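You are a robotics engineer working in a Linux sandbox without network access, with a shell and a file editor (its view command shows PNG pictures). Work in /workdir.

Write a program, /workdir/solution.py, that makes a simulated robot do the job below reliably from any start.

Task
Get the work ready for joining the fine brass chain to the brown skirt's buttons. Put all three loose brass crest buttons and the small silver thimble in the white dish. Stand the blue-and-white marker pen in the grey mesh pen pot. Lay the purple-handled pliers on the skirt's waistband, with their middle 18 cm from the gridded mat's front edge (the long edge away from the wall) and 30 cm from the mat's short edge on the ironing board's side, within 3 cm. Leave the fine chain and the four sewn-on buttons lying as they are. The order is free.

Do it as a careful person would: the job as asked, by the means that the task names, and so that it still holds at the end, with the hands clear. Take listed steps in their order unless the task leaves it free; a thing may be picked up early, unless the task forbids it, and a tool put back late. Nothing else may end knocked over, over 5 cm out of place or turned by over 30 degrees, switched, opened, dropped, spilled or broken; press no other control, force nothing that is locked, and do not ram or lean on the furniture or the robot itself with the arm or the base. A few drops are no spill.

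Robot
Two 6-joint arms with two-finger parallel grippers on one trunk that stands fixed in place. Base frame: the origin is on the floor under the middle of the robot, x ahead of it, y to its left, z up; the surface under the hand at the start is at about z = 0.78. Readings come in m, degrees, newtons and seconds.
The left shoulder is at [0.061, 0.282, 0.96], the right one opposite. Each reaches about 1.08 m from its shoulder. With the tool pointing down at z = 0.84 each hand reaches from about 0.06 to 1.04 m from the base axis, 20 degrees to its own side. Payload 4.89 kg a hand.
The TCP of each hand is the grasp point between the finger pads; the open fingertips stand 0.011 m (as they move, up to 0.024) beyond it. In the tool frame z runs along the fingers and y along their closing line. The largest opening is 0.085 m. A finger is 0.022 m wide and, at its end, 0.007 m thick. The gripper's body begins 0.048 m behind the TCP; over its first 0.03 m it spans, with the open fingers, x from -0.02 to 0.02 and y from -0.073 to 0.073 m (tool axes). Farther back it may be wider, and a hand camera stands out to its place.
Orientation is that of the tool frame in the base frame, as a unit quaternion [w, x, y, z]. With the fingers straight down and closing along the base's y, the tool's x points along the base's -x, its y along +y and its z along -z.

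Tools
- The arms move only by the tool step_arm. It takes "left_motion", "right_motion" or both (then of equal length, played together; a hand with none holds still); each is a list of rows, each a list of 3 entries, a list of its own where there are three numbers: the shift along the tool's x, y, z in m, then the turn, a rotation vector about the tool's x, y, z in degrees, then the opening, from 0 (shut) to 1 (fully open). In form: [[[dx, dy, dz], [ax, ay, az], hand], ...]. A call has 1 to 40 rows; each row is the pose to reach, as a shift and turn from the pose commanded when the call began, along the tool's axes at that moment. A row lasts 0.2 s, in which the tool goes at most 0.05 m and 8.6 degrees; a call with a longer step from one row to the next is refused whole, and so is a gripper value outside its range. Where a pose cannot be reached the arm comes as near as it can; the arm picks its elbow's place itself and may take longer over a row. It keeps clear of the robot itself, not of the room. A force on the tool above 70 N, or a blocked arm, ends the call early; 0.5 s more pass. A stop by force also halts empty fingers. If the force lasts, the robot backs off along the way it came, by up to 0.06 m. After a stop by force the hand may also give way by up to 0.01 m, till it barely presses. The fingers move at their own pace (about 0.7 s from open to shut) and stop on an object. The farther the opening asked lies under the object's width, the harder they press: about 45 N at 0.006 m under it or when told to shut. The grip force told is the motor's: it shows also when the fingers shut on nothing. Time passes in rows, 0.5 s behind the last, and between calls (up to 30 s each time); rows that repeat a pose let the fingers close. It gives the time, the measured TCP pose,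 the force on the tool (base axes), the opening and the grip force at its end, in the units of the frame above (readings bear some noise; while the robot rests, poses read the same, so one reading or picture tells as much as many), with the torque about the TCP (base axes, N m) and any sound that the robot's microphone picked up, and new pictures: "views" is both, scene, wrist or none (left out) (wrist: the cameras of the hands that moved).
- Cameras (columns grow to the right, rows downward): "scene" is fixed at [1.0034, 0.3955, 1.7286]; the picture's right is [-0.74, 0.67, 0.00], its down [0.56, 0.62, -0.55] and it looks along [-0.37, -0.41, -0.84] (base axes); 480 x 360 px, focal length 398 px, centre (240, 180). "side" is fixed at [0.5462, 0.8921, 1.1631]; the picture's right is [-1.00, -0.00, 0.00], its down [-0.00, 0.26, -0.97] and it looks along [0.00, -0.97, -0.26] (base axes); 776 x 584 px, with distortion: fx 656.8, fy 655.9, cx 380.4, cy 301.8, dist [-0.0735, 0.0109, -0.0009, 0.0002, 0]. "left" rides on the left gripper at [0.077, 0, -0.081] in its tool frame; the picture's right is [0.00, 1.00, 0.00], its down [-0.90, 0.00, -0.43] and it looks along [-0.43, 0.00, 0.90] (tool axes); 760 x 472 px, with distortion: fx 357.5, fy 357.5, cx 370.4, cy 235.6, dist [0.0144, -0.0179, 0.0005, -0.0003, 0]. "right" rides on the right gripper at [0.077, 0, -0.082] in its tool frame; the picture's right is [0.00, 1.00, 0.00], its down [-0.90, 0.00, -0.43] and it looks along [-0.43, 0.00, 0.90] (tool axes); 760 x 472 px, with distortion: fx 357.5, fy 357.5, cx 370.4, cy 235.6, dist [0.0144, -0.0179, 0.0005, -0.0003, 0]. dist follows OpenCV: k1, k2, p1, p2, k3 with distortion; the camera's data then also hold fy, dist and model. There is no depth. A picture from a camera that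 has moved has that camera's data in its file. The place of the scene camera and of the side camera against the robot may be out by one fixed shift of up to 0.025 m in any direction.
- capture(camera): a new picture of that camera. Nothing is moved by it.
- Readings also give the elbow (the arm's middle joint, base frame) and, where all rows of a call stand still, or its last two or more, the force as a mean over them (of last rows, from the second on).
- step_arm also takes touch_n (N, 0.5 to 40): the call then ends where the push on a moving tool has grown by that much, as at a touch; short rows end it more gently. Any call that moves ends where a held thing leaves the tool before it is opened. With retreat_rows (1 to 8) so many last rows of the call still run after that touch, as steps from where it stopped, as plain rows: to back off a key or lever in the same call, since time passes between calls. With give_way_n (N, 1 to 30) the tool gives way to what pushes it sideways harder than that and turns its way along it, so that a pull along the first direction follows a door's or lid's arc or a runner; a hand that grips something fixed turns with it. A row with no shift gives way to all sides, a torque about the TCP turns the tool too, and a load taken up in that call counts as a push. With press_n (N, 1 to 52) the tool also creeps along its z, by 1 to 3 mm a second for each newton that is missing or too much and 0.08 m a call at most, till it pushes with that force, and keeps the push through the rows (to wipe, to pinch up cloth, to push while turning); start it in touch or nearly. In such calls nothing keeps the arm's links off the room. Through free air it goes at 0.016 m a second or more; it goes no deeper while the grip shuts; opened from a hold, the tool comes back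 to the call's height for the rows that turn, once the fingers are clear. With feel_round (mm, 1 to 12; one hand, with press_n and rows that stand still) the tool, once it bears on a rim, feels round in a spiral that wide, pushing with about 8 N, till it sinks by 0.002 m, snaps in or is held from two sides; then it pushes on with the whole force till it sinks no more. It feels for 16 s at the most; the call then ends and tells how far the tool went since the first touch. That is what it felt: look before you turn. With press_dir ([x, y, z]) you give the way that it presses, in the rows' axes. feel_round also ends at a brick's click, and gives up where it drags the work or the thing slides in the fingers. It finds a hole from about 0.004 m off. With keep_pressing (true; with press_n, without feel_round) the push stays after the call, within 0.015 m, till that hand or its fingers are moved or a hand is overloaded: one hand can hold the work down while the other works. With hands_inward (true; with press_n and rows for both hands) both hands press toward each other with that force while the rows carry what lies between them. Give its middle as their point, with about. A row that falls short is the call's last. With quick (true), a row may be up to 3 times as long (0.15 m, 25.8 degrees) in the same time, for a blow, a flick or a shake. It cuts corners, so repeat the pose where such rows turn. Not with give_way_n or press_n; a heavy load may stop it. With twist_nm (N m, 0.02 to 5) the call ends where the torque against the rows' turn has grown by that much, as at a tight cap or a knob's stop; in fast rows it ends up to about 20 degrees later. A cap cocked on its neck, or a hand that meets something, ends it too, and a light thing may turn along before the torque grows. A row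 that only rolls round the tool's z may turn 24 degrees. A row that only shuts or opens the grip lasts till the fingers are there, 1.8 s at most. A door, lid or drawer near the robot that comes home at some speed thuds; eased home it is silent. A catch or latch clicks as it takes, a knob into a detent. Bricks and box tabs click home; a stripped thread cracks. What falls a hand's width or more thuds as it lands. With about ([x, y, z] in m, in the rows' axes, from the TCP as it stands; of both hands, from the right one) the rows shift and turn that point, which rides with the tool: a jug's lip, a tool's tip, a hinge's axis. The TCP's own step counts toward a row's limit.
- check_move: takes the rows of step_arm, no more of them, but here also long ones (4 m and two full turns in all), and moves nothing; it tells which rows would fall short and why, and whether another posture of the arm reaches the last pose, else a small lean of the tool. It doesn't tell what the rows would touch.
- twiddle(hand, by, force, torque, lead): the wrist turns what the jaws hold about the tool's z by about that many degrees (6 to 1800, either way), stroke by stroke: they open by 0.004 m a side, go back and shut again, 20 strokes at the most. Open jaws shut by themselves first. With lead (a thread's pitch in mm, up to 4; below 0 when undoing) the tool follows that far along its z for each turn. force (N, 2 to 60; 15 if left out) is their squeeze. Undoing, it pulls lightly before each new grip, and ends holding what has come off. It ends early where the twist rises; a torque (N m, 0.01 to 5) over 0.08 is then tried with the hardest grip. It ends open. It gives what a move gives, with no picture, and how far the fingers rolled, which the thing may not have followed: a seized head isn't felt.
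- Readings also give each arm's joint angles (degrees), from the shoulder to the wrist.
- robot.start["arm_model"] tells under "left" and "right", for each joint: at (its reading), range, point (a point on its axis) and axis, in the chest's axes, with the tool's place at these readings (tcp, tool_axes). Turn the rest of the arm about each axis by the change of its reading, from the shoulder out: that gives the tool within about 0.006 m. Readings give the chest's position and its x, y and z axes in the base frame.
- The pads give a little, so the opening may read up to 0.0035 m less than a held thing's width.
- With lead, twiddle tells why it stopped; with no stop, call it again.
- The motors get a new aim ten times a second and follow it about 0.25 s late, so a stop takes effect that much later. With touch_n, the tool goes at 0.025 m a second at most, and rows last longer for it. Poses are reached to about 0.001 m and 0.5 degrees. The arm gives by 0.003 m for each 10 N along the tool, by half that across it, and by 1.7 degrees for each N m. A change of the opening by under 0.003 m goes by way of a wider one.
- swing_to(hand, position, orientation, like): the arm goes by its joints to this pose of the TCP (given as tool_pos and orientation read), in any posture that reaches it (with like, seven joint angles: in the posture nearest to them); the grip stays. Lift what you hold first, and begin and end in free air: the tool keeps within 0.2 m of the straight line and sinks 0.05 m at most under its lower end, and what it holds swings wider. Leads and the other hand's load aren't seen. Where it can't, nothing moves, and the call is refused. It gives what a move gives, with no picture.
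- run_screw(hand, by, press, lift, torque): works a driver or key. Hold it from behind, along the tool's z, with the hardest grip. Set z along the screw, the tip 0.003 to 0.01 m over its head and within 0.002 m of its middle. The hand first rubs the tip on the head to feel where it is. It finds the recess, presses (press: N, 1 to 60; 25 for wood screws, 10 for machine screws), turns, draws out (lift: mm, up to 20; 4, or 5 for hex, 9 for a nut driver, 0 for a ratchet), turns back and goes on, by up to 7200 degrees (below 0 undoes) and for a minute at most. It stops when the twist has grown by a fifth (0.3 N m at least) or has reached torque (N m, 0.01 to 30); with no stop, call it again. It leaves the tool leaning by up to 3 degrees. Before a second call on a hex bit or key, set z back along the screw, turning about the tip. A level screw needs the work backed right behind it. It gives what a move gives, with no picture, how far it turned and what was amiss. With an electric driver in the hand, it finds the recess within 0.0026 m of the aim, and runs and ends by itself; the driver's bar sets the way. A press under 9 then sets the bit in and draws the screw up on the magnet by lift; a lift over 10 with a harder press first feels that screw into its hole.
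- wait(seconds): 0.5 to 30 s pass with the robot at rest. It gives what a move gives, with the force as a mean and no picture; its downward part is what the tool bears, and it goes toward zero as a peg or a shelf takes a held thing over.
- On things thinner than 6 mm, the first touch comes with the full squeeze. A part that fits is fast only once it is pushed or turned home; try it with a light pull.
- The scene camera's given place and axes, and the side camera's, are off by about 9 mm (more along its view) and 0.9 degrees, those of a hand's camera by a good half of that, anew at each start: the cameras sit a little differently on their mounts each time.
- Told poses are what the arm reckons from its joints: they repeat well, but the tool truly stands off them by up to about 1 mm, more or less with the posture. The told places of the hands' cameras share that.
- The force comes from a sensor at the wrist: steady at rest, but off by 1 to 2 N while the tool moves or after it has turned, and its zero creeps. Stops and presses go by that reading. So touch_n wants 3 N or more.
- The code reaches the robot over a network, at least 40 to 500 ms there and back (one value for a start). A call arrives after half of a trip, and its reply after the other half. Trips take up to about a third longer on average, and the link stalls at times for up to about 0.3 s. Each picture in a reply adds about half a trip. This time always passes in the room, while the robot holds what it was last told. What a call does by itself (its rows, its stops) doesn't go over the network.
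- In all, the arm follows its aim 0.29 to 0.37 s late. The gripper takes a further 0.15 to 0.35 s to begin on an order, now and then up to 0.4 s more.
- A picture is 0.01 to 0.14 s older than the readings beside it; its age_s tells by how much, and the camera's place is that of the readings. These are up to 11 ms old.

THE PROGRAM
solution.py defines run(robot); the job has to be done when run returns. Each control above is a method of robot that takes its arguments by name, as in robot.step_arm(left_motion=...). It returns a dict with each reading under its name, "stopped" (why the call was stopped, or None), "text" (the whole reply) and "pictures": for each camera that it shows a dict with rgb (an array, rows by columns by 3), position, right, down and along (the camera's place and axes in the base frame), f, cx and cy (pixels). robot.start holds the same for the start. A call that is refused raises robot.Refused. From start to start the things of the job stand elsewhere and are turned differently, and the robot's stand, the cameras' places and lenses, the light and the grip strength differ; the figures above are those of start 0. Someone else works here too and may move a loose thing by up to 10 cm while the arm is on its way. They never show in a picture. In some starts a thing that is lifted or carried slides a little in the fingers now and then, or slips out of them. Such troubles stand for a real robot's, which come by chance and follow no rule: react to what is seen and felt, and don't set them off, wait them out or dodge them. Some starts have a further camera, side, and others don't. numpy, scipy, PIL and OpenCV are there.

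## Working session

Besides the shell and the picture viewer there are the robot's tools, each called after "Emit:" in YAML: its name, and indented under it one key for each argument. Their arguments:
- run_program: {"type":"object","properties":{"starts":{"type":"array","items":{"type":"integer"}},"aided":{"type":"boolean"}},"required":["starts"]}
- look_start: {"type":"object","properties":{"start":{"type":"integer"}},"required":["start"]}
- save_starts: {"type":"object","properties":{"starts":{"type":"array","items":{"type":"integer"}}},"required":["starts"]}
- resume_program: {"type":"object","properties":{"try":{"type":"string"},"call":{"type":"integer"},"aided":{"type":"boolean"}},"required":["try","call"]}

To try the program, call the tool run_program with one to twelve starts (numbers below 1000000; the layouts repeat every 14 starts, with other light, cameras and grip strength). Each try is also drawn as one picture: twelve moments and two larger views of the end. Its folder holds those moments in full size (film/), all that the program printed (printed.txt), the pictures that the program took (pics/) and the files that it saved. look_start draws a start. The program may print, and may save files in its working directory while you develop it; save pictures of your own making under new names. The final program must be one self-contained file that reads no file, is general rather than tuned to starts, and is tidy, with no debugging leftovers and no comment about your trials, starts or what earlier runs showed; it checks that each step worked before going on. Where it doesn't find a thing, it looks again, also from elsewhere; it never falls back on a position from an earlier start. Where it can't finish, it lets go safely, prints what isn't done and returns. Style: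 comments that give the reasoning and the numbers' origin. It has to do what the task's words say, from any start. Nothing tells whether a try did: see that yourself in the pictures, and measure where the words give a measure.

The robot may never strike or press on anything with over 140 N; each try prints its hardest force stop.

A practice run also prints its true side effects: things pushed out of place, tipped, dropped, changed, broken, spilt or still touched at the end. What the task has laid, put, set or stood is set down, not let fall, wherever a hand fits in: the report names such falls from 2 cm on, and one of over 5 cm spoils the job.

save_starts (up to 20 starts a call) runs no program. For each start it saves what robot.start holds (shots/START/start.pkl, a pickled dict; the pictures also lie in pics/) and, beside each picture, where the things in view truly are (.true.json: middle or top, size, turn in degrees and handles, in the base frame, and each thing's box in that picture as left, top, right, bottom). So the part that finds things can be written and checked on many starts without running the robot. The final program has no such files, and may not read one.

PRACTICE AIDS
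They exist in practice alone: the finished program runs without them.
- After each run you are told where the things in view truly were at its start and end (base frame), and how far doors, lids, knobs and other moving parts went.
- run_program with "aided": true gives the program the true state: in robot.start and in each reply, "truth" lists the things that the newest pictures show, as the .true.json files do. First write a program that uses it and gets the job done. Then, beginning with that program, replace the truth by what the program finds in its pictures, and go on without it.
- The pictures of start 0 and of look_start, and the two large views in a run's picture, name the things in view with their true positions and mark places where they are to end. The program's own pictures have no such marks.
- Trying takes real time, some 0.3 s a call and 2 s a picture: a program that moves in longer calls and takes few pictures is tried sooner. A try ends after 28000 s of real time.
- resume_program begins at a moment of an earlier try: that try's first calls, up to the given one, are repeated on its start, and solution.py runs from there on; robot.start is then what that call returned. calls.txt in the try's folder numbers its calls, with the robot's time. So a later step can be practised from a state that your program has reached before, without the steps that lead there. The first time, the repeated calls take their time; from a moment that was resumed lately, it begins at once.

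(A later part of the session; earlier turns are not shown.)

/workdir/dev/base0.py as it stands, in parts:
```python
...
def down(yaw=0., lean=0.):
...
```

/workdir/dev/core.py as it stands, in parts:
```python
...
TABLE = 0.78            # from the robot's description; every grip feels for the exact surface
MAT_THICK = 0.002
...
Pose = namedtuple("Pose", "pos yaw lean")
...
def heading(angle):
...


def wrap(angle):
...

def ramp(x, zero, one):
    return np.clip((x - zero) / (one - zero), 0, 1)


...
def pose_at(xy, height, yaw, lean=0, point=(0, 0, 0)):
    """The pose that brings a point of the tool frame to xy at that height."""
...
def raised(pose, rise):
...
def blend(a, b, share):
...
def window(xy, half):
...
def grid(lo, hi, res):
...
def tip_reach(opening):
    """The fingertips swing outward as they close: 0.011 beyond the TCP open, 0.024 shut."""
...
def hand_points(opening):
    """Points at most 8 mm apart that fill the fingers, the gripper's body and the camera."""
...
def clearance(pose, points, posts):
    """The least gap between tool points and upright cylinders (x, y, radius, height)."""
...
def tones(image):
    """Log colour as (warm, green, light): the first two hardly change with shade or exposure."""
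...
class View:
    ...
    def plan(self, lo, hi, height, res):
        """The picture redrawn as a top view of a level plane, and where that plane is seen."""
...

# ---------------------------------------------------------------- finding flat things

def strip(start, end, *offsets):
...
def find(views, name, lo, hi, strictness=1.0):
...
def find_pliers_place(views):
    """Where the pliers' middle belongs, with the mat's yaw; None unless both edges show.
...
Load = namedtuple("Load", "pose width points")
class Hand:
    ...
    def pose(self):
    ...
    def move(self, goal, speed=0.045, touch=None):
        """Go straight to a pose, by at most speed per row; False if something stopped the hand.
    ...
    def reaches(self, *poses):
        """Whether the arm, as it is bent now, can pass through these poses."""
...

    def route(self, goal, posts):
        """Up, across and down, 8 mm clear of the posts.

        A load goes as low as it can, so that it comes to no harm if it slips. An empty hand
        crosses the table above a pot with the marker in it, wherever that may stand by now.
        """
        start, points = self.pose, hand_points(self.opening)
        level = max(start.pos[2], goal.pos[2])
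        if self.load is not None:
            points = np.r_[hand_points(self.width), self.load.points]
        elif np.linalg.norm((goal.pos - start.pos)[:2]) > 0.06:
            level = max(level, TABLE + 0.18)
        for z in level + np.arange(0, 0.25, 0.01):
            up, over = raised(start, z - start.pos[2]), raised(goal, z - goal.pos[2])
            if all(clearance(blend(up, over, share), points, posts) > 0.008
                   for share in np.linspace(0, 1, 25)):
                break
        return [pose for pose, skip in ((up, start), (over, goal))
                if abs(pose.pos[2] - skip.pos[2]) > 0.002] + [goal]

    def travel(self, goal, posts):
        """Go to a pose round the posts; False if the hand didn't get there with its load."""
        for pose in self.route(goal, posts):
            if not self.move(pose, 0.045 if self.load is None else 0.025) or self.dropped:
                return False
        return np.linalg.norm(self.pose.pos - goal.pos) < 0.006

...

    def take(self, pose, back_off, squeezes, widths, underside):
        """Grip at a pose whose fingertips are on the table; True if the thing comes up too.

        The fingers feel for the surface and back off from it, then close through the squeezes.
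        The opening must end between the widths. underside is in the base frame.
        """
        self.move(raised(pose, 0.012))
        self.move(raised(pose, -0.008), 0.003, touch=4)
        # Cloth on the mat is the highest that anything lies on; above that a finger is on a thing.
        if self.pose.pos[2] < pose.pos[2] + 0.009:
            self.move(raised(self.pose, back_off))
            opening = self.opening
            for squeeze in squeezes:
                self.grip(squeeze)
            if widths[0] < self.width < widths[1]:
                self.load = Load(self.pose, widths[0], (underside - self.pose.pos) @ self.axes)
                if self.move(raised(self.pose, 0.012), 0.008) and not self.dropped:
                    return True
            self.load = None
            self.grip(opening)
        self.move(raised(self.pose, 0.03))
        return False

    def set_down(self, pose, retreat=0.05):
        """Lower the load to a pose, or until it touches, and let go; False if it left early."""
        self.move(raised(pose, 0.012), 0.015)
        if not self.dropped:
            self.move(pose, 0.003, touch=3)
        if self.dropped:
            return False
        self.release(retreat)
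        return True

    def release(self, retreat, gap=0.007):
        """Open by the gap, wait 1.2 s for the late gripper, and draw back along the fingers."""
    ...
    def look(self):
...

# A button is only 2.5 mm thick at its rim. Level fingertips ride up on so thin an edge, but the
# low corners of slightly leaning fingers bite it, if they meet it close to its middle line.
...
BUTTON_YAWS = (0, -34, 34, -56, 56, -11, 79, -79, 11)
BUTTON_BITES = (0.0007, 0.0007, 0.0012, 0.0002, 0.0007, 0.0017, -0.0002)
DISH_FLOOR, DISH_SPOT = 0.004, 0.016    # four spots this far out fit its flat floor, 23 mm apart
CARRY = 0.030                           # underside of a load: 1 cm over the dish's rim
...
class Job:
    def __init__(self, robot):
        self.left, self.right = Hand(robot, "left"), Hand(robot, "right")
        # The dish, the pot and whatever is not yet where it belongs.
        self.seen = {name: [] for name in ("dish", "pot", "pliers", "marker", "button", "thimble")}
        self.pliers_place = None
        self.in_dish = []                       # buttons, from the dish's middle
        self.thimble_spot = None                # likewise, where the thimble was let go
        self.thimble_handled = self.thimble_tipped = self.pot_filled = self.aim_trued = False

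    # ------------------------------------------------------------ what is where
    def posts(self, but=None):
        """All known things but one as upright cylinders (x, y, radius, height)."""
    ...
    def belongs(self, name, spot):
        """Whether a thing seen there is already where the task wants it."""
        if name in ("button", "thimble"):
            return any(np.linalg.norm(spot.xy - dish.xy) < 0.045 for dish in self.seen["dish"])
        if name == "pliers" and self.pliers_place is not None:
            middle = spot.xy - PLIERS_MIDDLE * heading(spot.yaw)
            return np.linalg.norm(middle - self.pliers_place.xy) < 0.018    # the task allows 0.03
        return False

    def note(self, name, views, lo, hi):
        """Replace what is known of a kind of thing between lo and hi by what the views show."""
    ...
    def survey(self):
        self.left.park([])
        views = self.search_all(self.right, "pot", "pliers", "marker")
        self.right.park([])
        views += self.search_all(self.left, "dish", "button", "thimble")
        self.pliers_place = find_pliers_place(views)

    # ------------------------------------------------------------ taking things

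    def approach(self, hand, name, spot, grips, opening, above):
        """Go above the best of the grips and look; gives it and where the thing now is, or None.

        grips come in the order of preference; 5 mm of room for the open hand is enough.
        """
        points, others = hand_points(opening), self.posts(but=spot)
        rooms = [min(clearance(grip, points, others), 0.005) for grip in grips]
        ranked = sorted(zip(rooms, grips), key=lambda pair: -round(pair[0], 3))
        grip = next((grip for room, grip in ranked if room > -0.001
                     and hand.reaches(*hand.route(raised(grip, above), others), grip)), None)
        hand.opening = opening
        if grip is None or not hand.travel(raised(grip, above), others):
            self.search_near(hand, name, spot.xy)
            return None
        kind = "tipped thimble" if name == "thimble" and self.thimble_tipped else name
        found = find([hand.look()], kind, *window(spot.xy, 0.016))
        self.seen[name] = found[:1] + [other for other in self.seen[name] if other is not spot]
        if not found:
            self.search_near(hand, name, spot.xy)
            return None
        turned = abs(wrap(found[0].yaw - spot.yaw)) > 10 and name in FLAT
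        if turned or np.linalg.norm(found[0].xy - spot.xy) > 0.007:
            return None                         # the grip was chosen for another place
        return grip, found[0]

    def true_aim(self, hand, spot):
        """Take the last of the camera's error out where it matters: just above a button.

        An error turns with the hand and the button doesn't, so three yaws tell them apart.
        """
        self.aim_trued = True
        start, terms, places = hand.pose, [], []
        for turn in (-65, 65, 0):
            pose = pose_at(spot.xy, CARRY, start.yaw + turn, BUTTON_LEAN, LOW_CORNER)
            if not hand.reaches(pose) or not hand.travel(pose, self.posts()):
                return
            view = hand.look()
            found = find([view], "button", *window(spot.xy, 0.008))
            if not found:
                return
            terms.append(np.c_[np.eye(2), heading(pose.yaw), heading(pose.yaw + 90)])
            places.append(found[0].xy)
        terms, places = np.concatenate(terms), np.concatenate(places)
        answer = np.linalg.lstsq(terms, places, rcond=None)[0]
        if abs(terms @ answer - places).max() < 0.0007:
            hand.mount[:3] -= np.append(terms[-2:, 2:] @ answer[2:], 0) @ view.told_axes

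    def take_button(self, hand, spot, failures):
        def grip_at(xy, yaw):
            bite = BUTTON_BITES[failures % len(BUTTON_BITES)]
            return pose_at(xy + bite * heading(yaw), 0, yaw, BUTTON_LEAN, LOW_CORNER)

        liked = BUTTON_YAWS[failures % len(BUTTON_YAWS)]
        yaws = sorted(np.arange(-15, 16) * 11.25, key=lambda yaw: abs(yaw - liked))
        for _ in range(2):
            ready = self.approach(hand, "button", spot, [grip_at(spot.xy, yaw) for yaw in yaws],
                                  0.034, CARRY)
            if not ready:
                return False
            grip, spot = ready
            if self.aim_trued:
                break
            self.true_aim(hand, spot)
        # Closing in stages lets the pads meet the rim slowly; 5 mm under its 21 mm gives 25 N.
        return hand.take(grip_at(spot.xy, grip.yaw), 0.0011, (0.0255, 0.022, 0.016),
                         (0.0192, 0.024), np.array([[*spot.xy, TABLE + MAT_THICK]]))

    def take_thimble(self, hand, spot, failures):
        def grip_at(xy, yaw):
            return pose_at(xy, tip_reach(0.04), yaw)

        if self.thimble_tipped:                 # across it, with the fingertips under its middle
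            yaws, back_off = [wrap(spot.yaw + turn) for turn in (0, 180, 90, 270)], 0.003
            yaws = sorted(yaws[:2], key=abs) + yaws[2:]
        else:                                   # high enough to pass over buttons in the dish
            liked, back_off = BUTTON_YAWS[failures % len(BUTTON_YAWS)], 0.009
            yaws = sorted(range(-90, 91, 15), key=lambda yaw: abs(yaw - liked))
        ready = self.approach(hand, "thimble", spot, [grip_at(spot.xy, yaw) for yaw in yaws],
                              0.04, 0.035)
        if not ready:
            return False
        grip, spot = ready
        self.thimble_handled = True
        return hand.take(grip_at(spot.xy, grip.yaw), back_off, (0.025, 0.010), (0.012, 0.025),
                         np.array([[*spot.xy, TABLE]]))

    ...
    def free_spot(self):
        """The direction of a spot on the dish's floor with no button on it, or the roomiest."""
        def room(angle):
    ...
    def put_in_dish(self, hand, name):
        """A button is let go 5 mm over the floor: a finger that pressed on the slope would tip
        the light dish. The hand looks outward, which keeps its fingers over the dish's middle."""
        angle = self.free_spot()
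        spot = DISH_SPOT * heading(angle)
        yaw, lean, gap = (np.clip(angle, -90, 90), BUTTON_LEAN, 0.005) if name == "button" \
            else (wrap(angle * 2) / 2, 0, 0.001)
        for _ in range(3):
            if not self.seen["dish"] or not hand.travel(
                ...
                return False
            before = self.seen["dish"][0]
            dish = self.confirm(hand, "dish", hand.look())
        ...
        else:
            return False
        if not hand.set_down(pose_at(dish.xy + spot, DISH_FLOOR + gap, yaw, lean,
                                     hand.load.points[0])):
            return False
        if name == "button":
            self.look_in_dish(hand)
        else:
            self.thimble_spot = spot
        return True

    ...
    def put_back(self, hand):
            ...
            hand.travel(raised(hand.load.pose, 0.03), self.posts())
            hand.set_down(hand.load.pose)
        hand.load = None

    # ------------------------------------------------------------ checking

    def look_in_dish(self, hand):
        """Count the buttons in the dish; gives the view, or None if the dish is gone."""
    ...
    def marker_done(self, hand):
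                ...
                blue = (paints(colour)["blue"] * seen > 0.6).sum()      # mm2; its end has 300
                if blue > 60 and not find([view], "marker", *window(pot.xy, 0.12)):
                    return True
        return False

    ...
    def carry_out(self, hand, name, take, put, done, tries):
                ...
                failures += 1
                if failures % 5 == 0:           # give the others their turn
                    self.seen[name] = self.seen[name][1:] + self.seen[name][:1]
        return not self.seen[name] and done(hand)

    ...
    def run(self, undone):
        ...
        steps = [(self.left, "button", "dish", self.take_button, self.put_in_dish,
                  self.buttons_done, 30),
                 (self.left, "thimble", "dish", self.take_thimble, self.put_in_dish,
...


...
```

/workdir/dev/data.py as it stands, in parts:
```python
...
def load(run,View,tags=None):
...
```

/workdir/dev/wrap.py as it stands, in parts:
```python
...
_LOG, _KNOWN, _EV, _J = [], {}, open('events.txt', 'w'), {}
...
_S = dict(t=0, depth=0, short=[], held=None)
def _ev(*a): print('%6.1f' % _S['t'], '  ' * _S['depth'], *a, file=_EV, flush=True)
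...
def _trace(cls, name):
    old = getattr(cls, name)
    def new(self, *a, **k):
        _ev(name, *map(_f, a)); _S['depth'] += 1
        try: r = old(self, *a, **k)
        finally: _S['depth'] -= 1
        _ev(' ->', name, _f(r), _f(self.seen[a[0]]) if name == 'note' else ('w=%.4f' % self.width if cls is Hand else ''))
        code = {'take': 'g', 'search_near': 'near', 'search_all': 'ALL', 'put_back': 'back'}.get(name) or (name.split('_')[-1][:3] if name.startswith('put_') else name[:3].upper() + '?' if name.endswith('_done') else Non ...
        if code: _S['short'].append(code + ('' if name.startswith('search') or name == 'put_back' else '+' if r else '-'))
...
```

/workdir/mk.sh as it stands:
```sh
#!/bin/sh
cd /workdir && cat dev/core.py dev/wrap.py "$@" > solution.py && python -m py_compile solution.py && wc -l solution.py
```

```bash
cd /workdir && python - <<'E'
import json,glob,numpy as np
N=['spare crest button','thimble','white dish','pen pot','fabric marker','chain-nose pliers']
for f in sorted(glob.glob('runs/*/log.json')):
    try: L=json.load(open(f))
    except: continue
    K={}; out=[]
    for i,l in enumerate(L):
        if not isinstance(l,dict) or 'truth' not in l: continue
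        for t in l['truth']:
            n=t['name']
            if n not in N[1:]: continue
            c=np.array(t['centre'])
            if n in K and np.linalg.norm(c-K[n])>.02: out.append('%s@%d(%s) %s->%s tcp%s'%(n,i,l.get('tag','')[:18],K[n].round(2).tolist(),c.round(2).tolist(),np.round(l['tcp'],2).tolist()))
            K[n]=c
    if out: print(f[5:-9],*out,sep='\n    ')
E
grep -h MOVED runs/01[89]*/events.txt | awk '{print $3,$4,$5}' | sort | uniq -c
```

```text
009_start1
    thimble@79(dish) [0.65, 0.22, 0.79]->[0.52, 0.2, 0.85] tcp[0.52, 0.2, 0.87]
    thimble@80(dish end) [0.52, 0.2, 0.85]->[0.51, 0.19, 0.8] tcp[0.54, 0.2, 0.88]
    chain-nose pliers@83(held pliers) [0.66, 0.1, 0.78]->[0.66, 0.1, 0.83] tcp[0.68, 0.11, 0.85]
    chain-nose pliers@84(held pliers) [0.66, 0.1, 0.83]->[0.9, -0.25, 0.83] tcp[0.9, -0.27, 0.85]
    chain-nose pliers@85(laid pliers) [0.9, -0.25, 0.83]->[0.9, -0.25, 0.79] tcp[0.91, -0.27, 0.91]
    fabric marker@90(held marker) [0.52, -0.06, 0.79]->[0.52, -0.06, 0.99] tcp[0.55, -0.01, 1.01]
    fabric marker@91(pot held) [0.52, -0.06, 0.99]->[0.61, -0.43, 1.0] tcp[0.65, -0.43, 1.04]
    fabric marker@92(pot held) [0.61, -0.43, 1.0]->[0.56, -0.46, 0.96] tcp[0.56, -0.46, 1.02]
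    fabric marker@93(stood) [0.56, -0.46, 0.96]->[0.64, -0.46, 0.85] tcp[0.57, -0.46, 0.96]
009_start6
    thimble@63(dish) [0.69, 0.22, 0.79]->[0.53, 0.17, 0.85] tcp[0.53, 0.17, 0.87]
    thimble@64(dish end) [0.53, 0.17, 0.85]->[0.52, 0.16, 0.8] tcp[0.54, 0.17, 0.88]
    chain-nose pliers@67(held pliers) [0.6, -0.04, 0.78]->[0.6, -0.04, 0.83] tcp[0.62, -0.04, 0.85]
    chain-nose pliers@68(held pliers) [0.6, -0.04, 0.83]->[0.9, -0.25, 0.83] tcp[0.9, -0.27, 0.85]
    chain-nose pliers@69(laid pliers) [0.9, -0.25, 0.83]->[0.9, -0.25, 0.79] tcp[0.91, -0.27, 0.91]
    fabric marker@74(held marker) [0.61, 0.03, 0.79]->[0.61, 0.03, 0.99] tcp[0.56, 0.06, 1.01]
    fabric marker@75(pot held) [0.61, 0.03, 0.99]->[0.63, -0.14, 1.0] tcp[0.66, -0.13, 1.04]
    fabric marker@76(pot held) [0.63, -0.14, 1.0]->[0.58, -0.18, 0.97] tcp[0.58, -0.18, 1.02]
    fabric marker@77(stood) [0.58, -0.18, 0.97]->[0.65, -0.15, 0.85] tcp[0.59, -0.18, 0.96]
013_start10
    thimble@28(far moved thimble) [0.56, 0.28, 0.79]->[0.69, 0.08, 0.79] tcp[0.66, 0.13, 1.0]
    thimble@31(dish) [0.69, 0.08, 0.79]->[0.53, 0.13, 0.82] tcp[0.53, 0.13, 0.84]
    thimble@32(dish end) [0.53, 0.13, 0.82]->[0.53, 0.11, 0.8] tcp[0.57, 0.13, 0.88]
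    chain-nose pliers@36(held pliers) [0.57, -0.08, 0.78]->[0.57, -0.08, 0.82] tcp[0.59, -0.08, 0.84]
    chain-nose pliers@37(held pliers) [0.57, -0.08, 0.82]->[0.85, -0.3, 0.82] tcp[0.85, -0.31, 0.84]
    chain-nose pliers@38(laid pliers) [0.85, -0.3, 0.82]->[0.85, -0.3, 0.79] tcp[0.84, -0.31, 0.96]
    fabric marker@41(pre marker) [0.63, -0.18, 0.79]->[0.58, -0.16, 0.79] tcp[0.61, -0.24, 0.85]
    fabric marker@46(pot held) [0.58, -0.16, 0.79]->[0.43, -0.17, 1.0] tcp[0.47, -0.15, 1.04]
    fabric marker@47(pot held) [0.43, -0.17, 1.0]->[0.45, -0.17, 0.97] tcp[0.44, -0.18, 1.02]
    fabric marker@48(in pot) [0.45, -0.17, 0.97]->[0.45, -0.17, 0.85] tcp[0.44, -0.18, 0.91]
013_start11
    thimble@24(far moved thimble) [0.62, 0.18, 0.79]->[0.71, 0.17, 0.79] tcp[0.68, 0.22, 1.0]
    thimble@27(dish) [0.71, 0.17, 0.79]->[0.56, 0.06, 0.82] tcp[0.56, 0.06, 0.84]
    thimble@28(dish end) [0.56, 0.06, 0.82]->[0.55, 0.05, 0.8] tcp[0.59, 0.06, 0.88]
    chain-nose pliers@32(held pliers) [0.62, -0.15, 0.78]->[0.62, -0.15, 0.82] tcp[0.64, -0.14, 0.84]
    chain-nose pliers@33(held pliers) [0.62, -0.15, 0.82]->[0.85, -0.35, 0.82] tcp[0.86, -0.37, 0.84]
    chain-nose pliers@34(laid pliers) [0.85, -0.35, 0.82]->[0.85, -0.35, 0.79] tcp[0.85, -0.36, 0.96]
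    fabric marker@39(pot held) [0.6, -0.26, 0.79]->[0.61, -0.5, 0.99] tcp[0.65, -0.5, 1.04]
    fabric marker@40(pot held) [0.61, -0.5, 0.99]->[0.63, -0.54, 0.97] tcp[0.62, -0.53, 1.02]
    fabric marker@41(in pot) [0.63, -0.54, 0.97]->[0.63, -0.54, 0.85] tcp[0.62, -0.53, 0.91]
013_start12
    thimble@24(far moved thimble) [0.53, 0.38, 0.79]->[0.72, 0.08, 0.79] tcp[0.69, 0.13, 1.0]
    thimble@27(dish) [0.72, 0.08, 0.79]->[0.6, 0.1, 0.83] tcp[0.6, 0.1, 0.84]
    thimble@28(dish end) [0.6, 0.1, 0.83]->[0.6, 0.08, 0.8] tcp[0.63, 0.1, 0.88]
    chain-nose pliers@32(held pliers) [0.59, -0.1, 0.78]->[0.59, -0.1, 0.82] tcp[0.61, -0.1, 0.84]
    chain-nose pliers@33(held pliers) [0.59, -0.1, 0.82]->[0.76, -0.13, 0.79] tcp[0.86, -0.36, 0.84]
    chain-nose pliers@37(held pliers) [0.76, -0.13, 0.79]->[0.76, -0.13, 0.82] tcp[0.78, -0.13, 0.84]
    chain-nose pliers@38(held pliers) [0.76, -0.13, 0.82]->[0.85, -0.35, 0.82] tcp[0.86, -0.37, 0.84]
    chain-nose pliers@39(laid pliers) [0.85, -0.35, 0.82]->[0.85, -0.35, 0.79] tcp[0.85, -0.36, 0.96]
    fabric marker@44(pot held) [0.48, -0.23, 0.79]->[0.54, -0.46, 1.0] tcp[0.58, -0.47, 1.04]
    fabric marker@45(pot held) [0.54, -0.46, 1.0]->[0.56, -0.5, 0.97] tcp[0.55, -0.5, 1.02]
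    fabric marker@46(in pot) [0.56, -0.5, 0.97]->[0.56, -0.5, 0.85] tcp[0.55, -0.5, 0.91]
013_start13
    thimble@24(far moved thimble) [0.48, 0.35, 0.79]->[0.79, 0.15, 0.79] tcp[0.76, 0.2, 1.0]
    thimble@27(dish) [0.79, 0.15, 0.79]->[0.62, 0.16, 0.83] tcp[0.62, 0.16, 0.84]
    thimble@28(dish end) [0.62, 0.16, 0.83]->[0.62, 0.14, 0.8] tcp[0.65, 0.15, 0.88]
    chain-nose pliers@32(held pliers) [0.58, 0.0, 0.78]->[0.58, 0.01, 0.82] tcp[0.6, 0.01, 0.84]
    chain-nose pliers@33(held pliers) [0.58, 0.01, 0.82]->[0.9, -0.25, 0.82] tcp[0.9, -0.26, 0.84]
013_start14
    thimble@28(far moved thimble) [0.46, 0.19, 0.79]->[0.81, 0.16, 0.79] tcp[0.78, 0.21, 1.0]
    thimble@31(dish) [0.81, 0.16, 0.79]->[0.59, 0.26, 0.83] tcp[0.59, 0.26, 0.84]
    thimble@32(dish end) [0.59, 0.26, 0.83]->[0.59, 0.25, 0.8] tcp[0.63, 0.26, 0.88]
    chain-nose pliers@36(held pliers) [0.66, -0.1, 0.78]->[0.66, -0.09, 0.82] tcp[0.68, -0.09, 0.84]
    chain-nose pliers@37(held pliers) [0.66, -0.09, 0.82]->[0.9, -0.3, 0.82] tcp[0.91, -0.32, 0.84]
    chain-nose pliers@38(laid pliers) [0.9, -0.3, 0.82]->[0.9, -0.3, 0.79] tcp[0.9, -0.31, 0.96]
    fabric marker@43(pot held) [0.52, -0.02, 0.79]->[0.64, -0.23, 1.0] tcp[0.67, -0.21, 1.04]
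    fabric marker@44(pot held) [0.64, -0.23, 1.0]->[0.66, -0.24, 0.97] tcp[0.65, -0.24, 1.02]
    fabric marker@45(in pot) [0.66, -0.24, 0.97]->[0.66, -0.24, 0.85] tcp[0.65, -0.24, 0.91]
013_start2
    thimble@24(far moved thimble) [0.53, 0.53, 0.79]->[0.8, 0.16, 0.79] tcp[0.77, 0.21, 1.0]
    thimble@27(dish) [0.8, 0.16, 0.79]->[0.53, 0.36, 0.83] tcp[0.53, 0.37, 0.85]
    thimble@28(dish end) [0.53, 0.36, 0.83]->[0.53, 0.35, 0.8] tcp[0.57, 0.36, 0.88]
    chain-nose pliers@32(held pliers) [0.62, 0.07, 0.78]->[0.62, 0.08, 0.82] tcp[0.63, 0.08, 0.84]
    chain-nose pliers@33(held pliers) [0.62, 0.08, 0.82]->[0.9, -0.3, 0.82] tcp[0.9, -0.32, 0.84]
    chain-nose pliers@34(laid pliers) [0.9, -0.3, 0.82]->[0.9, -0.3, 0.79] tcp[0.89, -0.31, 0.96]
    fabric marker@39(pot held) [0.57, -0.13, 0.79]->[0.61, -0.39, 1.0] tcp[0.65, -0.39, 1.04]
    fabric marker@40(pot held) [0.61, -0.39, 1.0]->[0.64, -0.42, 0.96] tcp[0.63, -0.42, 1.02]
    fabric marker@41(in pot) [0.64, -0.42, 0.96]->[0.64, -0.42, 0.85] tcp[0.63, -0.42, 0.91]
013_start3
    thimble@24(far moved thimble) [0.69, 0.48, 0.79]->[0.79, 0.16, 0.79] tcp[0.76, 0.21, 1.0]
    thimble@27(dish) [0.79, 0.16, 0.79]->[0.57, 0.28, 0.82] tcp[0.57, 0.28, 0.84]
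    thimble@28(dish end) [0.57, 0.28, 0.82]->[0.57, 0.26, 0.8] tcp[0.61, 0.28, 0.88]
    chain-nose pliers@32(held pliers) [0.63, -0.0, 0.78]->[0.63, 0.0, 0.82] tcp[0.64, 0.0, 0.84]
    chain-nose pliers@33(held pliers) [0.63, 0.0, 0.82]->[0.9, -0.25, 0.82] tcp[0.91, -0.26, 0.84]
013_start4
    thimble@24(far moved thimble) [0.59, 0.07, 0.79]->[0.74, 0.2, 0.79] tcp[0.71, 0.25, 1.0]
    thimble@27(dish) [0.74, 0.2, 0.79]->[0.63, 0.3, 0.83] tcp[0.63, 0.3, 0.84]
    thimble@28(dish end) [0.63, 0.3, 0.83]->[0.62, 0.29, 0.8] tcp[0.66, 0.3, 0.88]
    chain-nose pliers@32(held pliers) [0.64, -0.06, 0.78]->[0.64, -0.05, 0.82] tcp[0.65, -0.05, 0.84]
    chain-nose pliers@33(held pliers) [0.64, -0.05, 0.82]->[0.9, -0.3, 0.82] tcp[0.91, -0.32, 0.84]
    chain-nose pliers@34(laid pliers) [0.9, -0.3, 0.82]->[0.9, -0.3, 0.79] tcp[0.9, -0.31, 0.96]
    fabric marker@39(pot held) [0.54, -0.28, 0.79]->[0.64, -0.3, 1.0] tcp[0.68, -0.29, 1.04]
    fabric marker@40(pot held) [0.64, -0.3, 1.0]->[0.66, -0.32, 0.97] tcp[0.65, -0.32, 1.02]
    fabric marker@41(in pot) [0.66, -0.32, 0.97]->[0.66, -0.32, 0.85] tcp[0.65, -0.32, 0.91]
013_start5
    thimble@28(far moved thimble) [0.69, 0.23, 0.79]->[0.76, 0.17, 0.79] tcp[0.73, 0.22, 1.0]
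    thimble@30(low thimble) [0.76, 0.17, 0.79]->[0.78, 0.22, 0.79] tcp[0.76, 0.17, 0.83]
    thimble@31(dish) [0.78, 0.22, 0.79]->[0.52, 0.07, 0.82] tcp[0.52, 0.07, 0.84]
    thimble@32(dish end) [0.52, 0.07, 0.82]->[0.52, 0.05, 0.8] tcp[0.56, 0.07, 0.88]
    chain-nose pliers@36(held pliers) [0.66, 0.0, 0.78]->[0.66, 0.01, 0.82] tcp[0.67, 0.01, 0.84]
    chain-nose pliers@37(held pliers) [0.66, 0.01, 0.82]->[0.9, -0.3, 0.82] tcp[0.9, -0.32, 0.84]
    chain-nose pliers@38(laid pliers) [0.9, -0.3, 0.82]->[0.9, -0.3, 0.79] tcp[0.9, -0.31, 0.96]
    fabric marker@43(pot held) [0.69, -0.11, 0.79]->[0.6, -0.22, 0.99] tcp[0.64, -0.21, 1.04]
    fabric marker@44(pot held) [0.6, -0.22, 0.99]->[0.63, -0.23, 0.96] tcp[0.62, -0.24, 1.02]
    fabric marker@45(in pot) [0.63, -0.23, 0.96]->[0.63, -0.23, 0.85] tcp[0.62, -0.23, 0.91]
013_start7
    thimble@28(far moved thimble) [0.53, 0.5, 0.79]->[0.71, 0.12, 0.79] tcp[0.68, 0.17, 1.0]
    thimble@31(dish) [0.71, 0.12, 0.79]->[0.55, 0.41, 0.83] tcp[0.55, 0.41, 0.84]
    thimble@32(dish end) [0.55, 0.41, 0.83]->[0.54, 0.4, 0.8] tcp[0.58, 0.41, 0.88]
    chain-nose pliers@36(held pliers) [0.6, -0.02, 0.78]->[0.6, -0.02, 0.82] tcp[0.62, -0.01, 0.84]
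    chain-nose pliers@37(held pliers) [0.6, -0.02, 0.82]->[0.85, -0.3, 0.82] tcp[0.85, -0.32, 0.84]
    chain-nose pliers@38(laid pliers) [0.85, -0.3, 0.82]->[0.85, -0.3, 0.79] tcp[0.85, -0.31, 0.96]
    fabric marker@43(pot held) [0.47, 0.06, 0.79]->[0.51, -0.35, 1.0] tcp[0.54, -0.34, 1.04]
    fabric marker@44(pot held) [0.51, -0.35, 1.0]->[0.53, -0.37, 0.97] tcp[0.52, -0.37, 1.02]
    fabric marker@45(in pot) [0.53, -0.37, 0.97]->[0.53, -0.37, 0.85] tcp[0.52, -0.37, 0.91]
013_start8
    thimble@28(far moved thimble) [0.68, 0.54, 0.79]->[0.75, 0.24, 0.79] tcp[0.72, 0.29, 1.0]
    thimble@31(dish) [0.75, 0.24, 0.79]->[0.66, 0.18, 0.83] tcp[0.66, 0.18, 0.84]
    thimble@32(dish end) [0.66, 0.18, 0.83]->[0.66, 0.17, 0.8] tcp[0.7, 0.18, 0.88]
    chain-nose pliers@36(held pliers) [0.6, -0.02, 0.78]->[0.6, -0.02, 0.82] tcp[0.62, -0.01, 0.84]
    chain-nose pliers@37(held pliers) [0.6, -0.02, 0.82]->[0.9, -0.25, 0.82] tcp[0.9, -0.27, 0.84]
    chain-nose pliers@38(laid pliers) [0.9, -0.25, 0.82]->[0.9, -0.25, 0.79] tcp[0.9, -0.26, 0.96]
    fabric marker@43(pot held) [0.63, -0.28, 0.79]->[0.48, -0.09, 1.0] tcp[0.51, -0.07, 1.04]
    fabric marker@44(pot held) [0.48, -0.09, 1.0]->[0.5, -0.09, 0.97] tcp[0.49, -0.1, 1.02]
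    fabric marker@45(in pot) [0.5, -0.09, 0.97]->[0.5, -0.09, 0.85] tcp[0.49, -0.1, 0.91]
013_start9
    thimble@28(far moved thimble) [0.57, 0.44, 0.79]->[0.79, 0.19, 0.79] tcp[0.76, 0.24, 1.0]
    thimble@31(dish) [0.79, 0.19, 0.79]->[0.51, 0.32, 0.83] tcp[0.51, 0.32, 0.85]
    thimble@32(dish end) [0.51, 0.32, 0.83]->[0.51, 0.31, 0.8] tcp[0.54, 0.32, 0.88]
    chain-nose pliers@36(held pliers) [0.6, 0.02, 0.78]->[0.6, 0.02, 0.82] tcp[0.61, 0.02, 0.84]
    chain-nose pliers@37(held pliers) [0.6, 0.02, 0.82]->[0.69, 0.0, 0.78] tcp[0.91, -0.32, 0.84]
    chain-nose pliers@41(held pliers) [0.69, 0.0, 0.78]->[0.7, 0.0, 0.82] tcp[0.71, 0.01, 0.84]
    chain-nose pliers@42(held pliers) [0.7, 0.0, 0.82]->[0.9, -0.3, 0.82] tcp[0.9, -0.32, 0.84]
    chain-nose pliers@43(laid pliers) [0.9, -0.3, 0.82]->[0.9, -0.3, 0.79] tcp[0.9, -0.31, 0.96]
    fabric marker@48(pot held) [0.61, -0.1, 0.79]->[0.58, -0.26, 1.0] tcp[0.62, -0.25, 1.04]
    fabric marker@49(pot held) [0.58, -0.26, 1.0]->[0.6, -0.28, 0.97] tcp[0.59, -0.28, 1.02]
    fabric marker@50(in pot) [0.6, -0.28, 0.97]->[0.6, -0.28, 0.85] tcp[0.59, -0.28, 0.91]
017_start20
    thimble@49(put_in_dish<carry_) [0.69, 0.22, 0.79]->[0.49, 0.17, 0.82] tcp[0.49, 0.17, 0.84]
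    thimble@50(look_in_dish<thimb) [0.49, 0.17, 0.82]->[0.49, 0.18, 0.8] tcp[0.54, 0.17, 0.89]
    chain-nose pliers@52(pliers_done<carry_) [0.6, -0.04, 0.78]->[0.9, -0.25, 0.79] tcp[0.89, -0.26, 0.96]
    fabric marker@54(put_marker<carry_o) [0.61, 0.03, 0.79]->[0.64, -0.23, 0.96] tcp[0.68, -0.23, 1.0]
    fabric marker@55(marker_done<carry_) [0.64, -0.23, 0.96]->[0.66, -0.16, 0.85] tcp[0.69, -0.16, 1.05]
017_start21
    thimble@32(put_in_dish<carry_) [0.53, 0.5, 0.79]->[0.55, 0.41, 0.82] tcp[0.55, 0.41, 0.84]
    thimble@33(look_in_dish<thimb) [0.55, 0.41, 0.82]->[0.55, 0.41, 0.8] tcp[0.56, 0.41, 0.89]
    chain-nose pliers@35(pliers_done<carry_) [0.6, -0.02, 0.78]->[0.85, -0.3, 0.79] tcp[0.89, -0.31, 0.96]
    fabric marker@36(approach<take_mark) [0.47, 0.06, 0.79]->[0.47, 0.12, 0.79] tcp[0.42, 0.07, 0.84]
    fabric marker@41(put_marker<carry_o) [0.47, 0.12, 0.79]->[0.52, -0.45, 0.96] tcp[0.55, -0.45, 1.0]
    fabric marker@42(marker_done<carry_) [0.52, -0.45, 0.96]->[0.53, -0.38, 0.85] tcp[0.58, -0.38, 1.05]
```

```bash
cd /workdir && cat > dev/t_loop2.py <<'E'
import sys; sys.path[:0]=['dev','.']
from core import *; from data import *
D=pickle.load(open('dev/loop.pkl','rb')); print(len(D))
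x,y=grid(*window((0,0),.006),.0002)
def Z(im,sig,blur=.8,dx=0,a=0):
    L=cv2.GaussianBlur(tones(im)[...,2],(0,0),blur); gx,gy=np.gradient(L); c=dx*heading(a); w=np.exp(-((x-c[0])**2+(y-c[1])**2)/2/sig**2)
    return (w*(gx+1j*gy)**2).sum()/(w*(gx*gx+gy*gy)).sum()
err=lambda z,t: wrap(2*(np.degrees(np.angle(z))/2+90-t))/2
st=lambda E:'n=%d <10 %.2f <18 %.2f <25 %.2f <40 %.2f'%(len(E),*((np.abs(E)<k).mean() for k in(10,18,25,40)))
for sig in (.0008,.0012):
  for dx in (-.0008,-.0004,0,.0004,.0008):
    for bias in (0,.1,.2):
      print(sig,dx,bias,st([err(Z(im,sig,.8,dx,a)+bias*np.exp(2j*np.radians(a)),t) for s,im,t,a in D]))
zs=[Z(im,.0012) for s,im,t,a in D]
rel=np.array([abs(wrap(2*(t-a))/2) for s,im,t,a in D]); E=np.array([err(z,d[2]) for z,d in zip(zs,D)])
for lo in range(0,90,15): m=(rel>=lo)&(rel<lo+15); print('rel',lo,st(E[m]),'coh %.2f'%np.abs(np.array(zs)[m]).mean())
for s in sorted({d[0] for d in D}): m=np.array([d[0]==s for d in D]); print(s,st(E[m]))
P=[(i,i+1) for i in range(len(D)-1) if D[i][0]==D[i+1][0] and abs(wrap(D[i][2]-D[i+1][2]))<3 and abs(wrap(D[i][3]-D[i+1][3]))>25]
print('pairs',st([err(zs[i]+zs[j],D[i][2]) for i,j in P]),'single',st([E[i] for i,j in P]))
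E
python dev/t_loop2.py
```

```text
329
0.0008 -0.0008 0 n=329 <10 0.50 <18 0.75 <25 0.85 <40 0.93
0.0008 -0.0008 0.1 n=329 <10 0.49 <18 0.78 <25 0.88 <40 0.95
0.0008 -0.0008 0.2 n=329 <10 0.43 <18 0.77 <25 0.88 <40 0.95
0.0008 -0.0004 0 n=329 <10 0.51 <18 0.74 <25 0.84 <40 0.94
0.0008 -0.0004 0.1 n=329 <10 0.48 <18 0.72 <25 0.84 <40 0.96
0.0008 -0.0004 0.2 n=329 <10 0.42 <18 0.73 <25 0.83 <40 0.95
0.0008 0 0 n=329 <10 0.44 <18 0.70 <25 0.80 <40 0.92
0.0008 0 0.1 n=329 <10 0.44 <18 0.69 <25 0.80 <40 0.93
0.0008 0 0.2 n=329 <10 0.37 <18 0.64 <25 0.76 <40 0.89
0.0008 0.0004 0 n=329 <10 0.41 <18 0.63 <25 0.74 <40 0.87
0.0008 0.0004 0.1 n=329 <10 0.39 <18 0.56 <25 0.69 <40 0.84
0.0008 0.0004 0.2 n=329 <10 0.31 <18 0.52 <25 0.62 <40 0.80
0.0008 0.0008 0 n=329 <10 0.33 <18 0.52 <25 0.65 <40 0.79
0.0008 0.0008 0.1 n=329 <10 0.29 <18 0.47 <25 0.58 <40 0.74
0.0008 0.0008 0.2 n=329 <10 0.23 <18 0.41 <25 0.53 <40 0.68
0.0012 -0.0008 0 n=329 <10 0.55 <18 0.78 <25 0.86 <40 0.96
0.0012 -0.0008 0.1 n=329 <10 0.56 <18 0.81 <25 0.91 <40 0.98
0.0012 -0.0008 0.2 n=329 <10 0.52 <18 0.79 <25 0.89 <40 0.96
0.0012 -0.0004 0 n=329 <10 0.55 <18 0.77 <25 0.89 <40 0.96
0.0012 -0.0004 0.1 n=329 <10 0.54 <18 0.81 <25 0.89 <40 0.97
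0.0012 -0.0004 0.2 n=329 <10 0.48 <18 0.77 <25 0.87 <40 0.95
0.0012 0 0 n=329 <10 0.57 <18 0.78 <25 0.87 <40 0.95
0.0012 0 0.1 n=329 <10 0.50 <18 0.77 <25 0.86 <40 0.94
0.0012 0 0.2 n=329 <10 0.43 <18 0.70 <25 0.82 <40 0.90
0.0012 0.0004 0 n=329 <10 0.51 <18 0.70 <25 0.83 <40 0.91
0.0012 0.0004 0.1 n=329 <10 0.41 <18 0.65 <25 0.78 <40 0.88
0.0012 0.0004 0.2 n=329 <10 0.35 <18 0.59 <25 0.71 <40 0.84
0.0012 0.0008 0 n=329 <10 0.37 <18 0.61 <25 0.71 <40 0.83
0.0012 0.0008 0.1 n=329 <10 0.32 <18 0.56 <25 0.67 <40 0.79
0.0012 0.0008 0.2 n=329 <10 0.25 <18 0.45 <25 0.59 <40 0.75
rel 0 n=61 <10 0.61 <18 0.75 <25 0.85 <40 0.95 coh 0.44
rel 15 n=68 <10 0.57 <18 0.74 <25 0.87 <40 0.93 coh 0.43
rel 30 n=46 <10 0.70 <18 0.85 <25 0.96 <40 0.98 coh 0.38
rel 45 n=49 <10 0.51 <18 0.73 <25 0.80 <40 0.90 coh 0.37
rel 60 n=70 <10 0.53 <18 0.79 <25 0.90 <40 0.97 coh 0.39
rel 75 n=35 <10 0.49 <18 0.83 <25 0.86 <40 0.94 coh 0.40
22 n=20 <10 0.50 <18 0.85 <25 0.95 <40 1.00
23 n=21 <10 0.76 <18 0.90 <25 1.00 <40 1.00
24 n=20 <10 0.65 <18 0.90 <25 0.95 <40 1.00
25 n=20 <10 0.30 <18 0.75 <25 0.95 <40 0.95
26 n=20 <10 0.55 <18 0.85 <25 0.90 <40 1.00
27 n=20 <10 0.50 <18 0.65 <25 0.80 <40 0.90
28 n=20 <10 0.65 <18 0.90 <25 0.95 <40 1.00
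29 n=20 <10 0.65 <18 0.70 <25 0.85 <40 1.00
30 n=28 <10 0.68 <18 0.82 <25 0.89 <40 0.89
31 n=28 <10 0.75 <18 0.89 <25 0.89 <40 0.96
32 n=28 <10 0.36 <18 0.57 <25 0.64 <40 0.79
33 n=28 <10 0.43 <18 0.71 <25 0.86 <40 0.93
34 n=28 <10 0.71 <18 0.79 <25 0.89 <40 0.93
35 n=28 <10 0.46 <18 0.64 <25 0.79 <40 0.96
pairs n=42 <10 0.45 <18 0.81 <25 0.86 <40 0.88 single n=42 <10 0.45 <18 0.67 <25 0.79 <40 0.90
```

```bash
cd /workdir && python - <<'E'
import json,glob,numpy as np,collections
R=collections.defaultdict(list)
for f in sorted(glob.glob('runs/020_*/bite.json')):
    for o in json.load(open(f)):
        R[(o['up'],o['a'])].append('%s/%.1f'%(o['res'],o['w0']*1e3))
for k in sorted(R): print(k,*R[k])
E
tail -32 runs/020_start30/solution.py | head -22
```

```text
(0.0046, 0) ride/0.0 ride/0.0 ride/0.0 ride/0.0 hold2/0.4 ride/0.0
(0.0046, 30) ride/0.0 ride/0.0 ride/0.0 ride/0.0 ride/0.0 ride/0.0
(0.0046, 60) ride/0.0 ride/0.0 ride/0.0 ride/0.0 ride/0.0 ride/0.0
(0.0046, 90) ride/0.0 ride/0.0 ride/0.0 ride/0.0 ride/0.0 ride/0.0
(0.0052, 0) ride/0.0 ride/0.0 ride/0.0 ride/0.0 ride/0.0 ride/0.0
(0.0052, 30) ride/0.0 ride/0.0 ride/0.0 ride/0.0 ride/0.0 ride/0.0
(0.0052, 60) ride/0.0 ride/0.0 ride/0.0 ride/0.0 ride/0.0 ride/0.0
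(0.0052, 90) ride/0.0 ride/0.0 ride/0.0 ride/0.0 ride/0.0 ride/0.0
(0.0058, 0) ride/0.0 ride/0.0 ride/0.0 ride/0.0 ride/0.0 ride/0.0
(0.0058, 30) ride/0.0 ride/0.0 ride/0.0 ride/0.0 ride/0.0 ride/0.0
(0.0058, 60) ride/0.0 ride/0.0 ride/0.0 ride/0.0 ride/0.0 ride/0.0
(0.0058, 90) ride/0.0 ride/0.0 ride/0.0 ride/0.0 ride/0.0 ride/0.0
    try: _run(_Rob(robot))
    finally: print(*_S['short'], 't=%.0f' % _S['t'])


def run(robot):
    robot = _Rob(robot); _watch(robot.start.get('truth') or [])
    job = Job(robot); H = job.left; B = 'spare crest button'
    job.right.park([])
    H.move(pose_at(np.mean([t['centre'][:2] for t in _KNOWN[B]], 0), 0.15, 0)); H.look()
    rng = np.random.default_rng(int(abs(robot.start['left_tool_pos'][0]) * 1e6))
    combos = list(itertools.product((0.0046, 0.0052, 0.0058), (0, 30, 60, 90), (0.0, 0.0003)))
    out = []
    for n, k in enumerate(rng.permutation(len(combos))):
        up, rel, ask = combos[k]; i = n % 3; T = _KNOWN[B][i]
        if T['tilt'] < 170: continue
        yaw = wrap(2 * (T['yaw'] + rel * rng.choice([-1, 1]) + 15)) / 2 - 15
        pose = pose_at(T['centre'][:2], 0.023, yaw); H.opening = 0.03
        H.move(raised(pose, 0.03)); H.move(raised(pose, 0.012)); H.move(raised(pose, -0.008), 0.003, touch=4); z0 = H.pose.pos[2]
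        H.move(raised(H.pose, up)); F = []
        for w in (0.006, ask): H.grip(w); F.append((round(H.state['left_contact_force'][2], 1), round((H.pose.pos[2] - z0) * 1000, 1)))
        w0, f0 = H.width, H.state['left_finger_force']; low = H.pose._replace(pos=np.r_[H.pose.pos[:2], z0 + up])
        top = raised(low, 0.005); H.move(top, 0.004); held = lambda: _KNOWN[B][i]['centre'][2] > 0.7865
```

```bash
cd /workdir && cp dev/core.py dev/core_v1.py && python - <<'E'
import re
s=open('dev/core.py').read()
def rep(a,b,n=1):
    global s
    assert s.count(a)==n,(s.count(a),a)
    s=s.replace(a,b)
def between(a,b,new):
    global s
    i=s.index(a); j=s.index(b,i); s=s[:i]+new+s[j:]

rep('''def ramp(x, zero, one):''','''def wrap_line(angle):
    """The same for a line, which has no front or back: between -90 and 90."""
    return wrap(2 * angle) / 2


def ramp(x, zero, one):''')

rep('''# ---------------------------------------------------------------- finding flat things
''','''def loop_direction(view, xy):
    """The way the 4 mm wire loop on a button's back runs: across the slopes of light on it."""
    half, res = 0.006, 0.0002
    light = tones(view.plan(*window(xy, half), 0.0062, res)[0])[..., 2]
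    gx, gy = np.gradient(cv2.GaussianBlur(light, (0, 0), 0.8))
    weight = np.exp(-0.5 * (np.hypot(*grid(*window((0, 0), half), res)) / 0.0012) ** 2)
    return wrap_line(np.angle((weight * (gx + 1j * gy) ** 2).sum(), deg=True) / 2 + 90)


# ---------------------------------------------------------------- finding flat things
''')

between('''    def route(self, goal, posts):''','''    def travel(''','''    def skim(self, goal, points, posts):
        """How far toward the goal the hand can go without rising, 12 mm clear of the posts."""
        start = end = self.pose
        level = Pose(np.append(goal.pos[:2], start.pos[2]), goal.yaw, start.lean)
        for share in np.linspace(0, 1, 41):
            if clearance(blend(start, level, share), points, posts) < 0.012:
                break
            end = blend(start, level, share)
        return end if self.reaches(end) else start

    def route(self, goal, posts):
        """Up, across and down, 8 mm clear of the posts.

        A load stays low as long as it can, so that it comes to no harm if it slips. An empty hand
        crosses the table above a pot with the marker in it, wherever that may stand by now.
        """
        start, points = self.pose, hand_points(self.opening)
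        level = max(start.pos[2], goal.pos[2])
        if self.load is not None:
            points = np.r_[hand_points(self.width), self.load.points]
            start = self.skim(goal, points, posts)
        elif np.linalg.norm((goal.pos - start.pos)[:2]) > 0.06:
            level = max(level, TABLE + 0.18)
        for z in level + np.arange(0, 0.25, 0.01):
            up, over = raised(start, z - start.pos[2]), raised(goal, z - goal.pos[2])
            if all(clearance(blend(up, over, share), points, posts) > 0.008
                   for share in np.linspace(0, 1, 25)):
                break
        way = [self.pose, start, up, over, goal]
        return [b for a, b in zip(way, way[1:])
                if np.linalg.norm(b.pos - a.pos) > 0.002 or np.hypot(b.yaw - a.yaw, b.lean - a.lean) > 1]

''')

between('''    def take(self, pose, back_off''','''    def set_down(''','''    def take(self, pose, back_off, squeezes, widths, underside):
        """Grip at a pose whose fingertips are on the table; True if the thing comes up too.

        The fingers feel for the surface and back off from it, then close through the squeezes
        till they stall. The opening must end between the widths. underside is in the base frame.
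        """
        self.move(raised(pose, 0.012))
        self.move(raised(pose, -0.008), 0.003, touch=4)
        # Cloth on the mat is the highest that anything lies on; above that a finger is on a thing.
        if self.pose.pos[2] < pose.pos[2] + 0.009:
            self.move(raised(self.pose, back_off))
            opening = self.opening
            for squeeze in squeezes:
                self.grip(squeeze)
                if self.width > squeeze + 0.003:
                    break
            if widths[0] < self.width < widths[1]:
                offsets = underside - self.pose.pos
                self.load = Load(self.pose, widths[0], offsets @ self.axes)
                # Just off the table, with room for a long thing to sag by 6 degrees.
                lift = 0.008 + 0.1 * np.hypot(*offsets[:, :2].T).max()
                if self.move(raised(self.pose, lift), 0.006) and not self.dropped:
                    return True
            self.load = None
            self.grip(opening)
        self.move(raised(self.pose, 0.02))
        return False

''')

between('''# A button is only 2.5 mm thick''','''DISH_FLOOR, DISH_SPOT''','''# The buttons lie face down. The rim, 2.5 mm thick and round, works out of any grip, but the wire
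# loop on the back holds well if the pads meet it within 20 degrees of flat on. The picture gives
# its direction about that well, so further tries fan out: (turn, fingertips over the table).
# The fingertips pass just over the rim; the low tries are for a button that lies otherwise.
BUTTON_TRIES = ((0, 0.0027), (0, 0.0027), (28, 0.0027), (-28, 0.0027), (0, 0.001),
                (56, 0.0027), (-56, 0.0027), (90, 0.001))
''')

rep('''        self.thimble_handled = self.thimble_tipped = self.pot_filled = self.aim_trued = False
''','''        self.thimble_handled = self.thimble_tipped = self.pot_filled = False
        self.shut_width = 0.0                   # what the left fingers read with nothing in them
''')
rep('''            return np.linalg.norm(middle - self.pliers_place.xy) < 0.018    # the task allows 0.03
''','''            return np.linalg.norm(middle - self.pliers_place.xy) < 0.018    # the task allows 0.03
        if name == "marker":                    # leaning in the pot, it looks much as if it lay
            return any(np.linalg.norm(spot.xy - pot.xy) < 0.048 for pot in self.seen["pot"])
''')
rep('''        self.pliers_place = find_pliers_place(views)

''','''        self.pliers_place = find_pliers_place(views)
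        self.left.grip(0.0)
        self.shut_width = self.left.width

''')
rep('''        found = find([hand.look()], kind, *window(spot.xy, 0.016))
''','''        view = hand.look()
        found = find([view], kind, *window(spot.xy, 0.016))
        if name == "button":
            found = [button._replace(yaw=loop_direction(view, button.xy)) for button in found]
''')
between('''    def true_aim(self''','''    def take_thimble(''','''    def take_button(self, hand, spot, failures):
        """By its loop: one look tells how to turn the hand, and the turned hand looks again."""
        def grip_at(xy, yaw):
            return pose_at(xy, tip_reach(0.03), yaw)

        def skew(yaw):
            return wrap_line(spot.yaw + turn - yaw)

        turn, back_off = BUTTON_TRIES[failures % len(BUTTON_TRIES)]
        for _ in range(2):
            yaws = sorted(range(-135, 136, 5), key=lambda yaw: (round(abs(skew(yaw))), abs(yaw)))
            ready = self.approach(hand, "button", spot, [grip_at(spot.xy, yaw) for yaw in yaws],
                                  0.03, 0.02)
            if not ready:
                return False
            grip, spot = ready
            if abs(skew(grip.yaw)) < 8:
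                break
        # Closing in stages keeps the pads slow. A held loop reads 0.8 mm or more, a rim 21 mm.
        return hand.take(grip_at(spot.xy, grip.yaw + np.clip(skew(grip.yaw) / 2, -10, 10)), back_off,
                         (0.014, 0.006, 0.0), (self.shut_width + 0.0003, 0.024),
                         np.array([[*spot.xy, TABLE + MAT_THICK]]))

''')
rep('''            liked, back_off = BUTTON_YAWS[failures % len(BUTTON_YAWS)], 0.009
''','''            liked, back_off = wrap_line(45 * failures), 0.009
''')
between('''        """A button is let go 5 mm over''','''            before = self.seen["dish"][0]''','''        """It is let go 2 mm over the floor, since a push on the slope would tip the light dish.
        Round the thimble the fingers stand along the dish's rim, where they have most room."""
        angle = self.free_spot()
        spot, underside = DISH_SPOT * heading(angle), hand.load.points[0]
        yaw = np.clip(hand.pose.yaw, -90, 90) if name == "button" else wrap_line(angle)
        for _ in range(3):
            if not self.seen["dish"] or not hand.travel(
                    pose_at(self.seen["dish"][0].xy + spot, CARRY, yaw, 0, underside), self.posts()):
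                return False
''')
rep('''        if not hand.set_down(pose_at(dish.xy + spot, DISH_FLOOR + gap, yaw, lean,
                                     hand.load.points[0])):
            return False
''','''        if not hand.set_down(pose_at(dish.xy + spot, DISH_FLOOR + 0.002, yaw, 0, underside),
                             0.012 if name == "button" else 0.05):
            return False
''')
rep('''        if name == "button":
            self.look_in_dish(hand)
''','''        if name == "button":
            hand.grip(0.03)                     # a loop that clings to a pad comes off down here
            self.look_in_dish(hand)
''')
rep('''            hand.set_down(hand.load.pose)
        hand.load = None
''','''            hand.set_down(hand.load.pose)
        if hand.load is not None:               # what has slid may still hang by an edge
            hand.release(0.02, gap=0.02)
''')
rep('''                if blue > 60 and not find([view], "marker", *window(pot.xy, 0.12)):
''','''                lying = find([view], "marker", *window(pot.xy, 0.12))
                if blue > 60 and all(self.belongs("marker", spot) for spot in lying):
''')
rep('''                if failures % 5 == 0:           # give the others their turn
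''','''                if failures % len(BUTTON_TRIES) == 0:       # give the other buttons their turn
''')
rep("self.buttons_done, 30)","self.buttons_done, 40)")
open('dev/core.py','w').write(s)
w=open('dev/wrap.py').read()
w=w.replace(' true_aim','')
w=w.replace("""    def new(self, *a, **k):
        _ev(name, *map(_f, a))""","""    def new(self, *a, **k):
        if name == 'take':
            T = min(sum(_KNOWN.values(), []) or [dict(centre=[9] * 3)], key=lambda t: np.linalg.norm(a[0].pos[:2] - t['centre'][:2]))
            _ev('TRUE', T.get('name'), T['centre'], T.get('yaw'), T.get('tilt'), 'rel=%.0f' % wrap_line(a[0].yaw - (T.get('yaw') or 0)))
        if name == 'release': _S['held'] = False
        _ev(name, *map(_f, a))""")
open('dev/wrap.py','w').write(w)
E
./mk.sh; awk 'length>102{print FILENAME": "FNR": "length}' dev/core.py
```

```text
1197 solution.py
dev/core.py: 563: 105
dev/core.py: 747: 103
```

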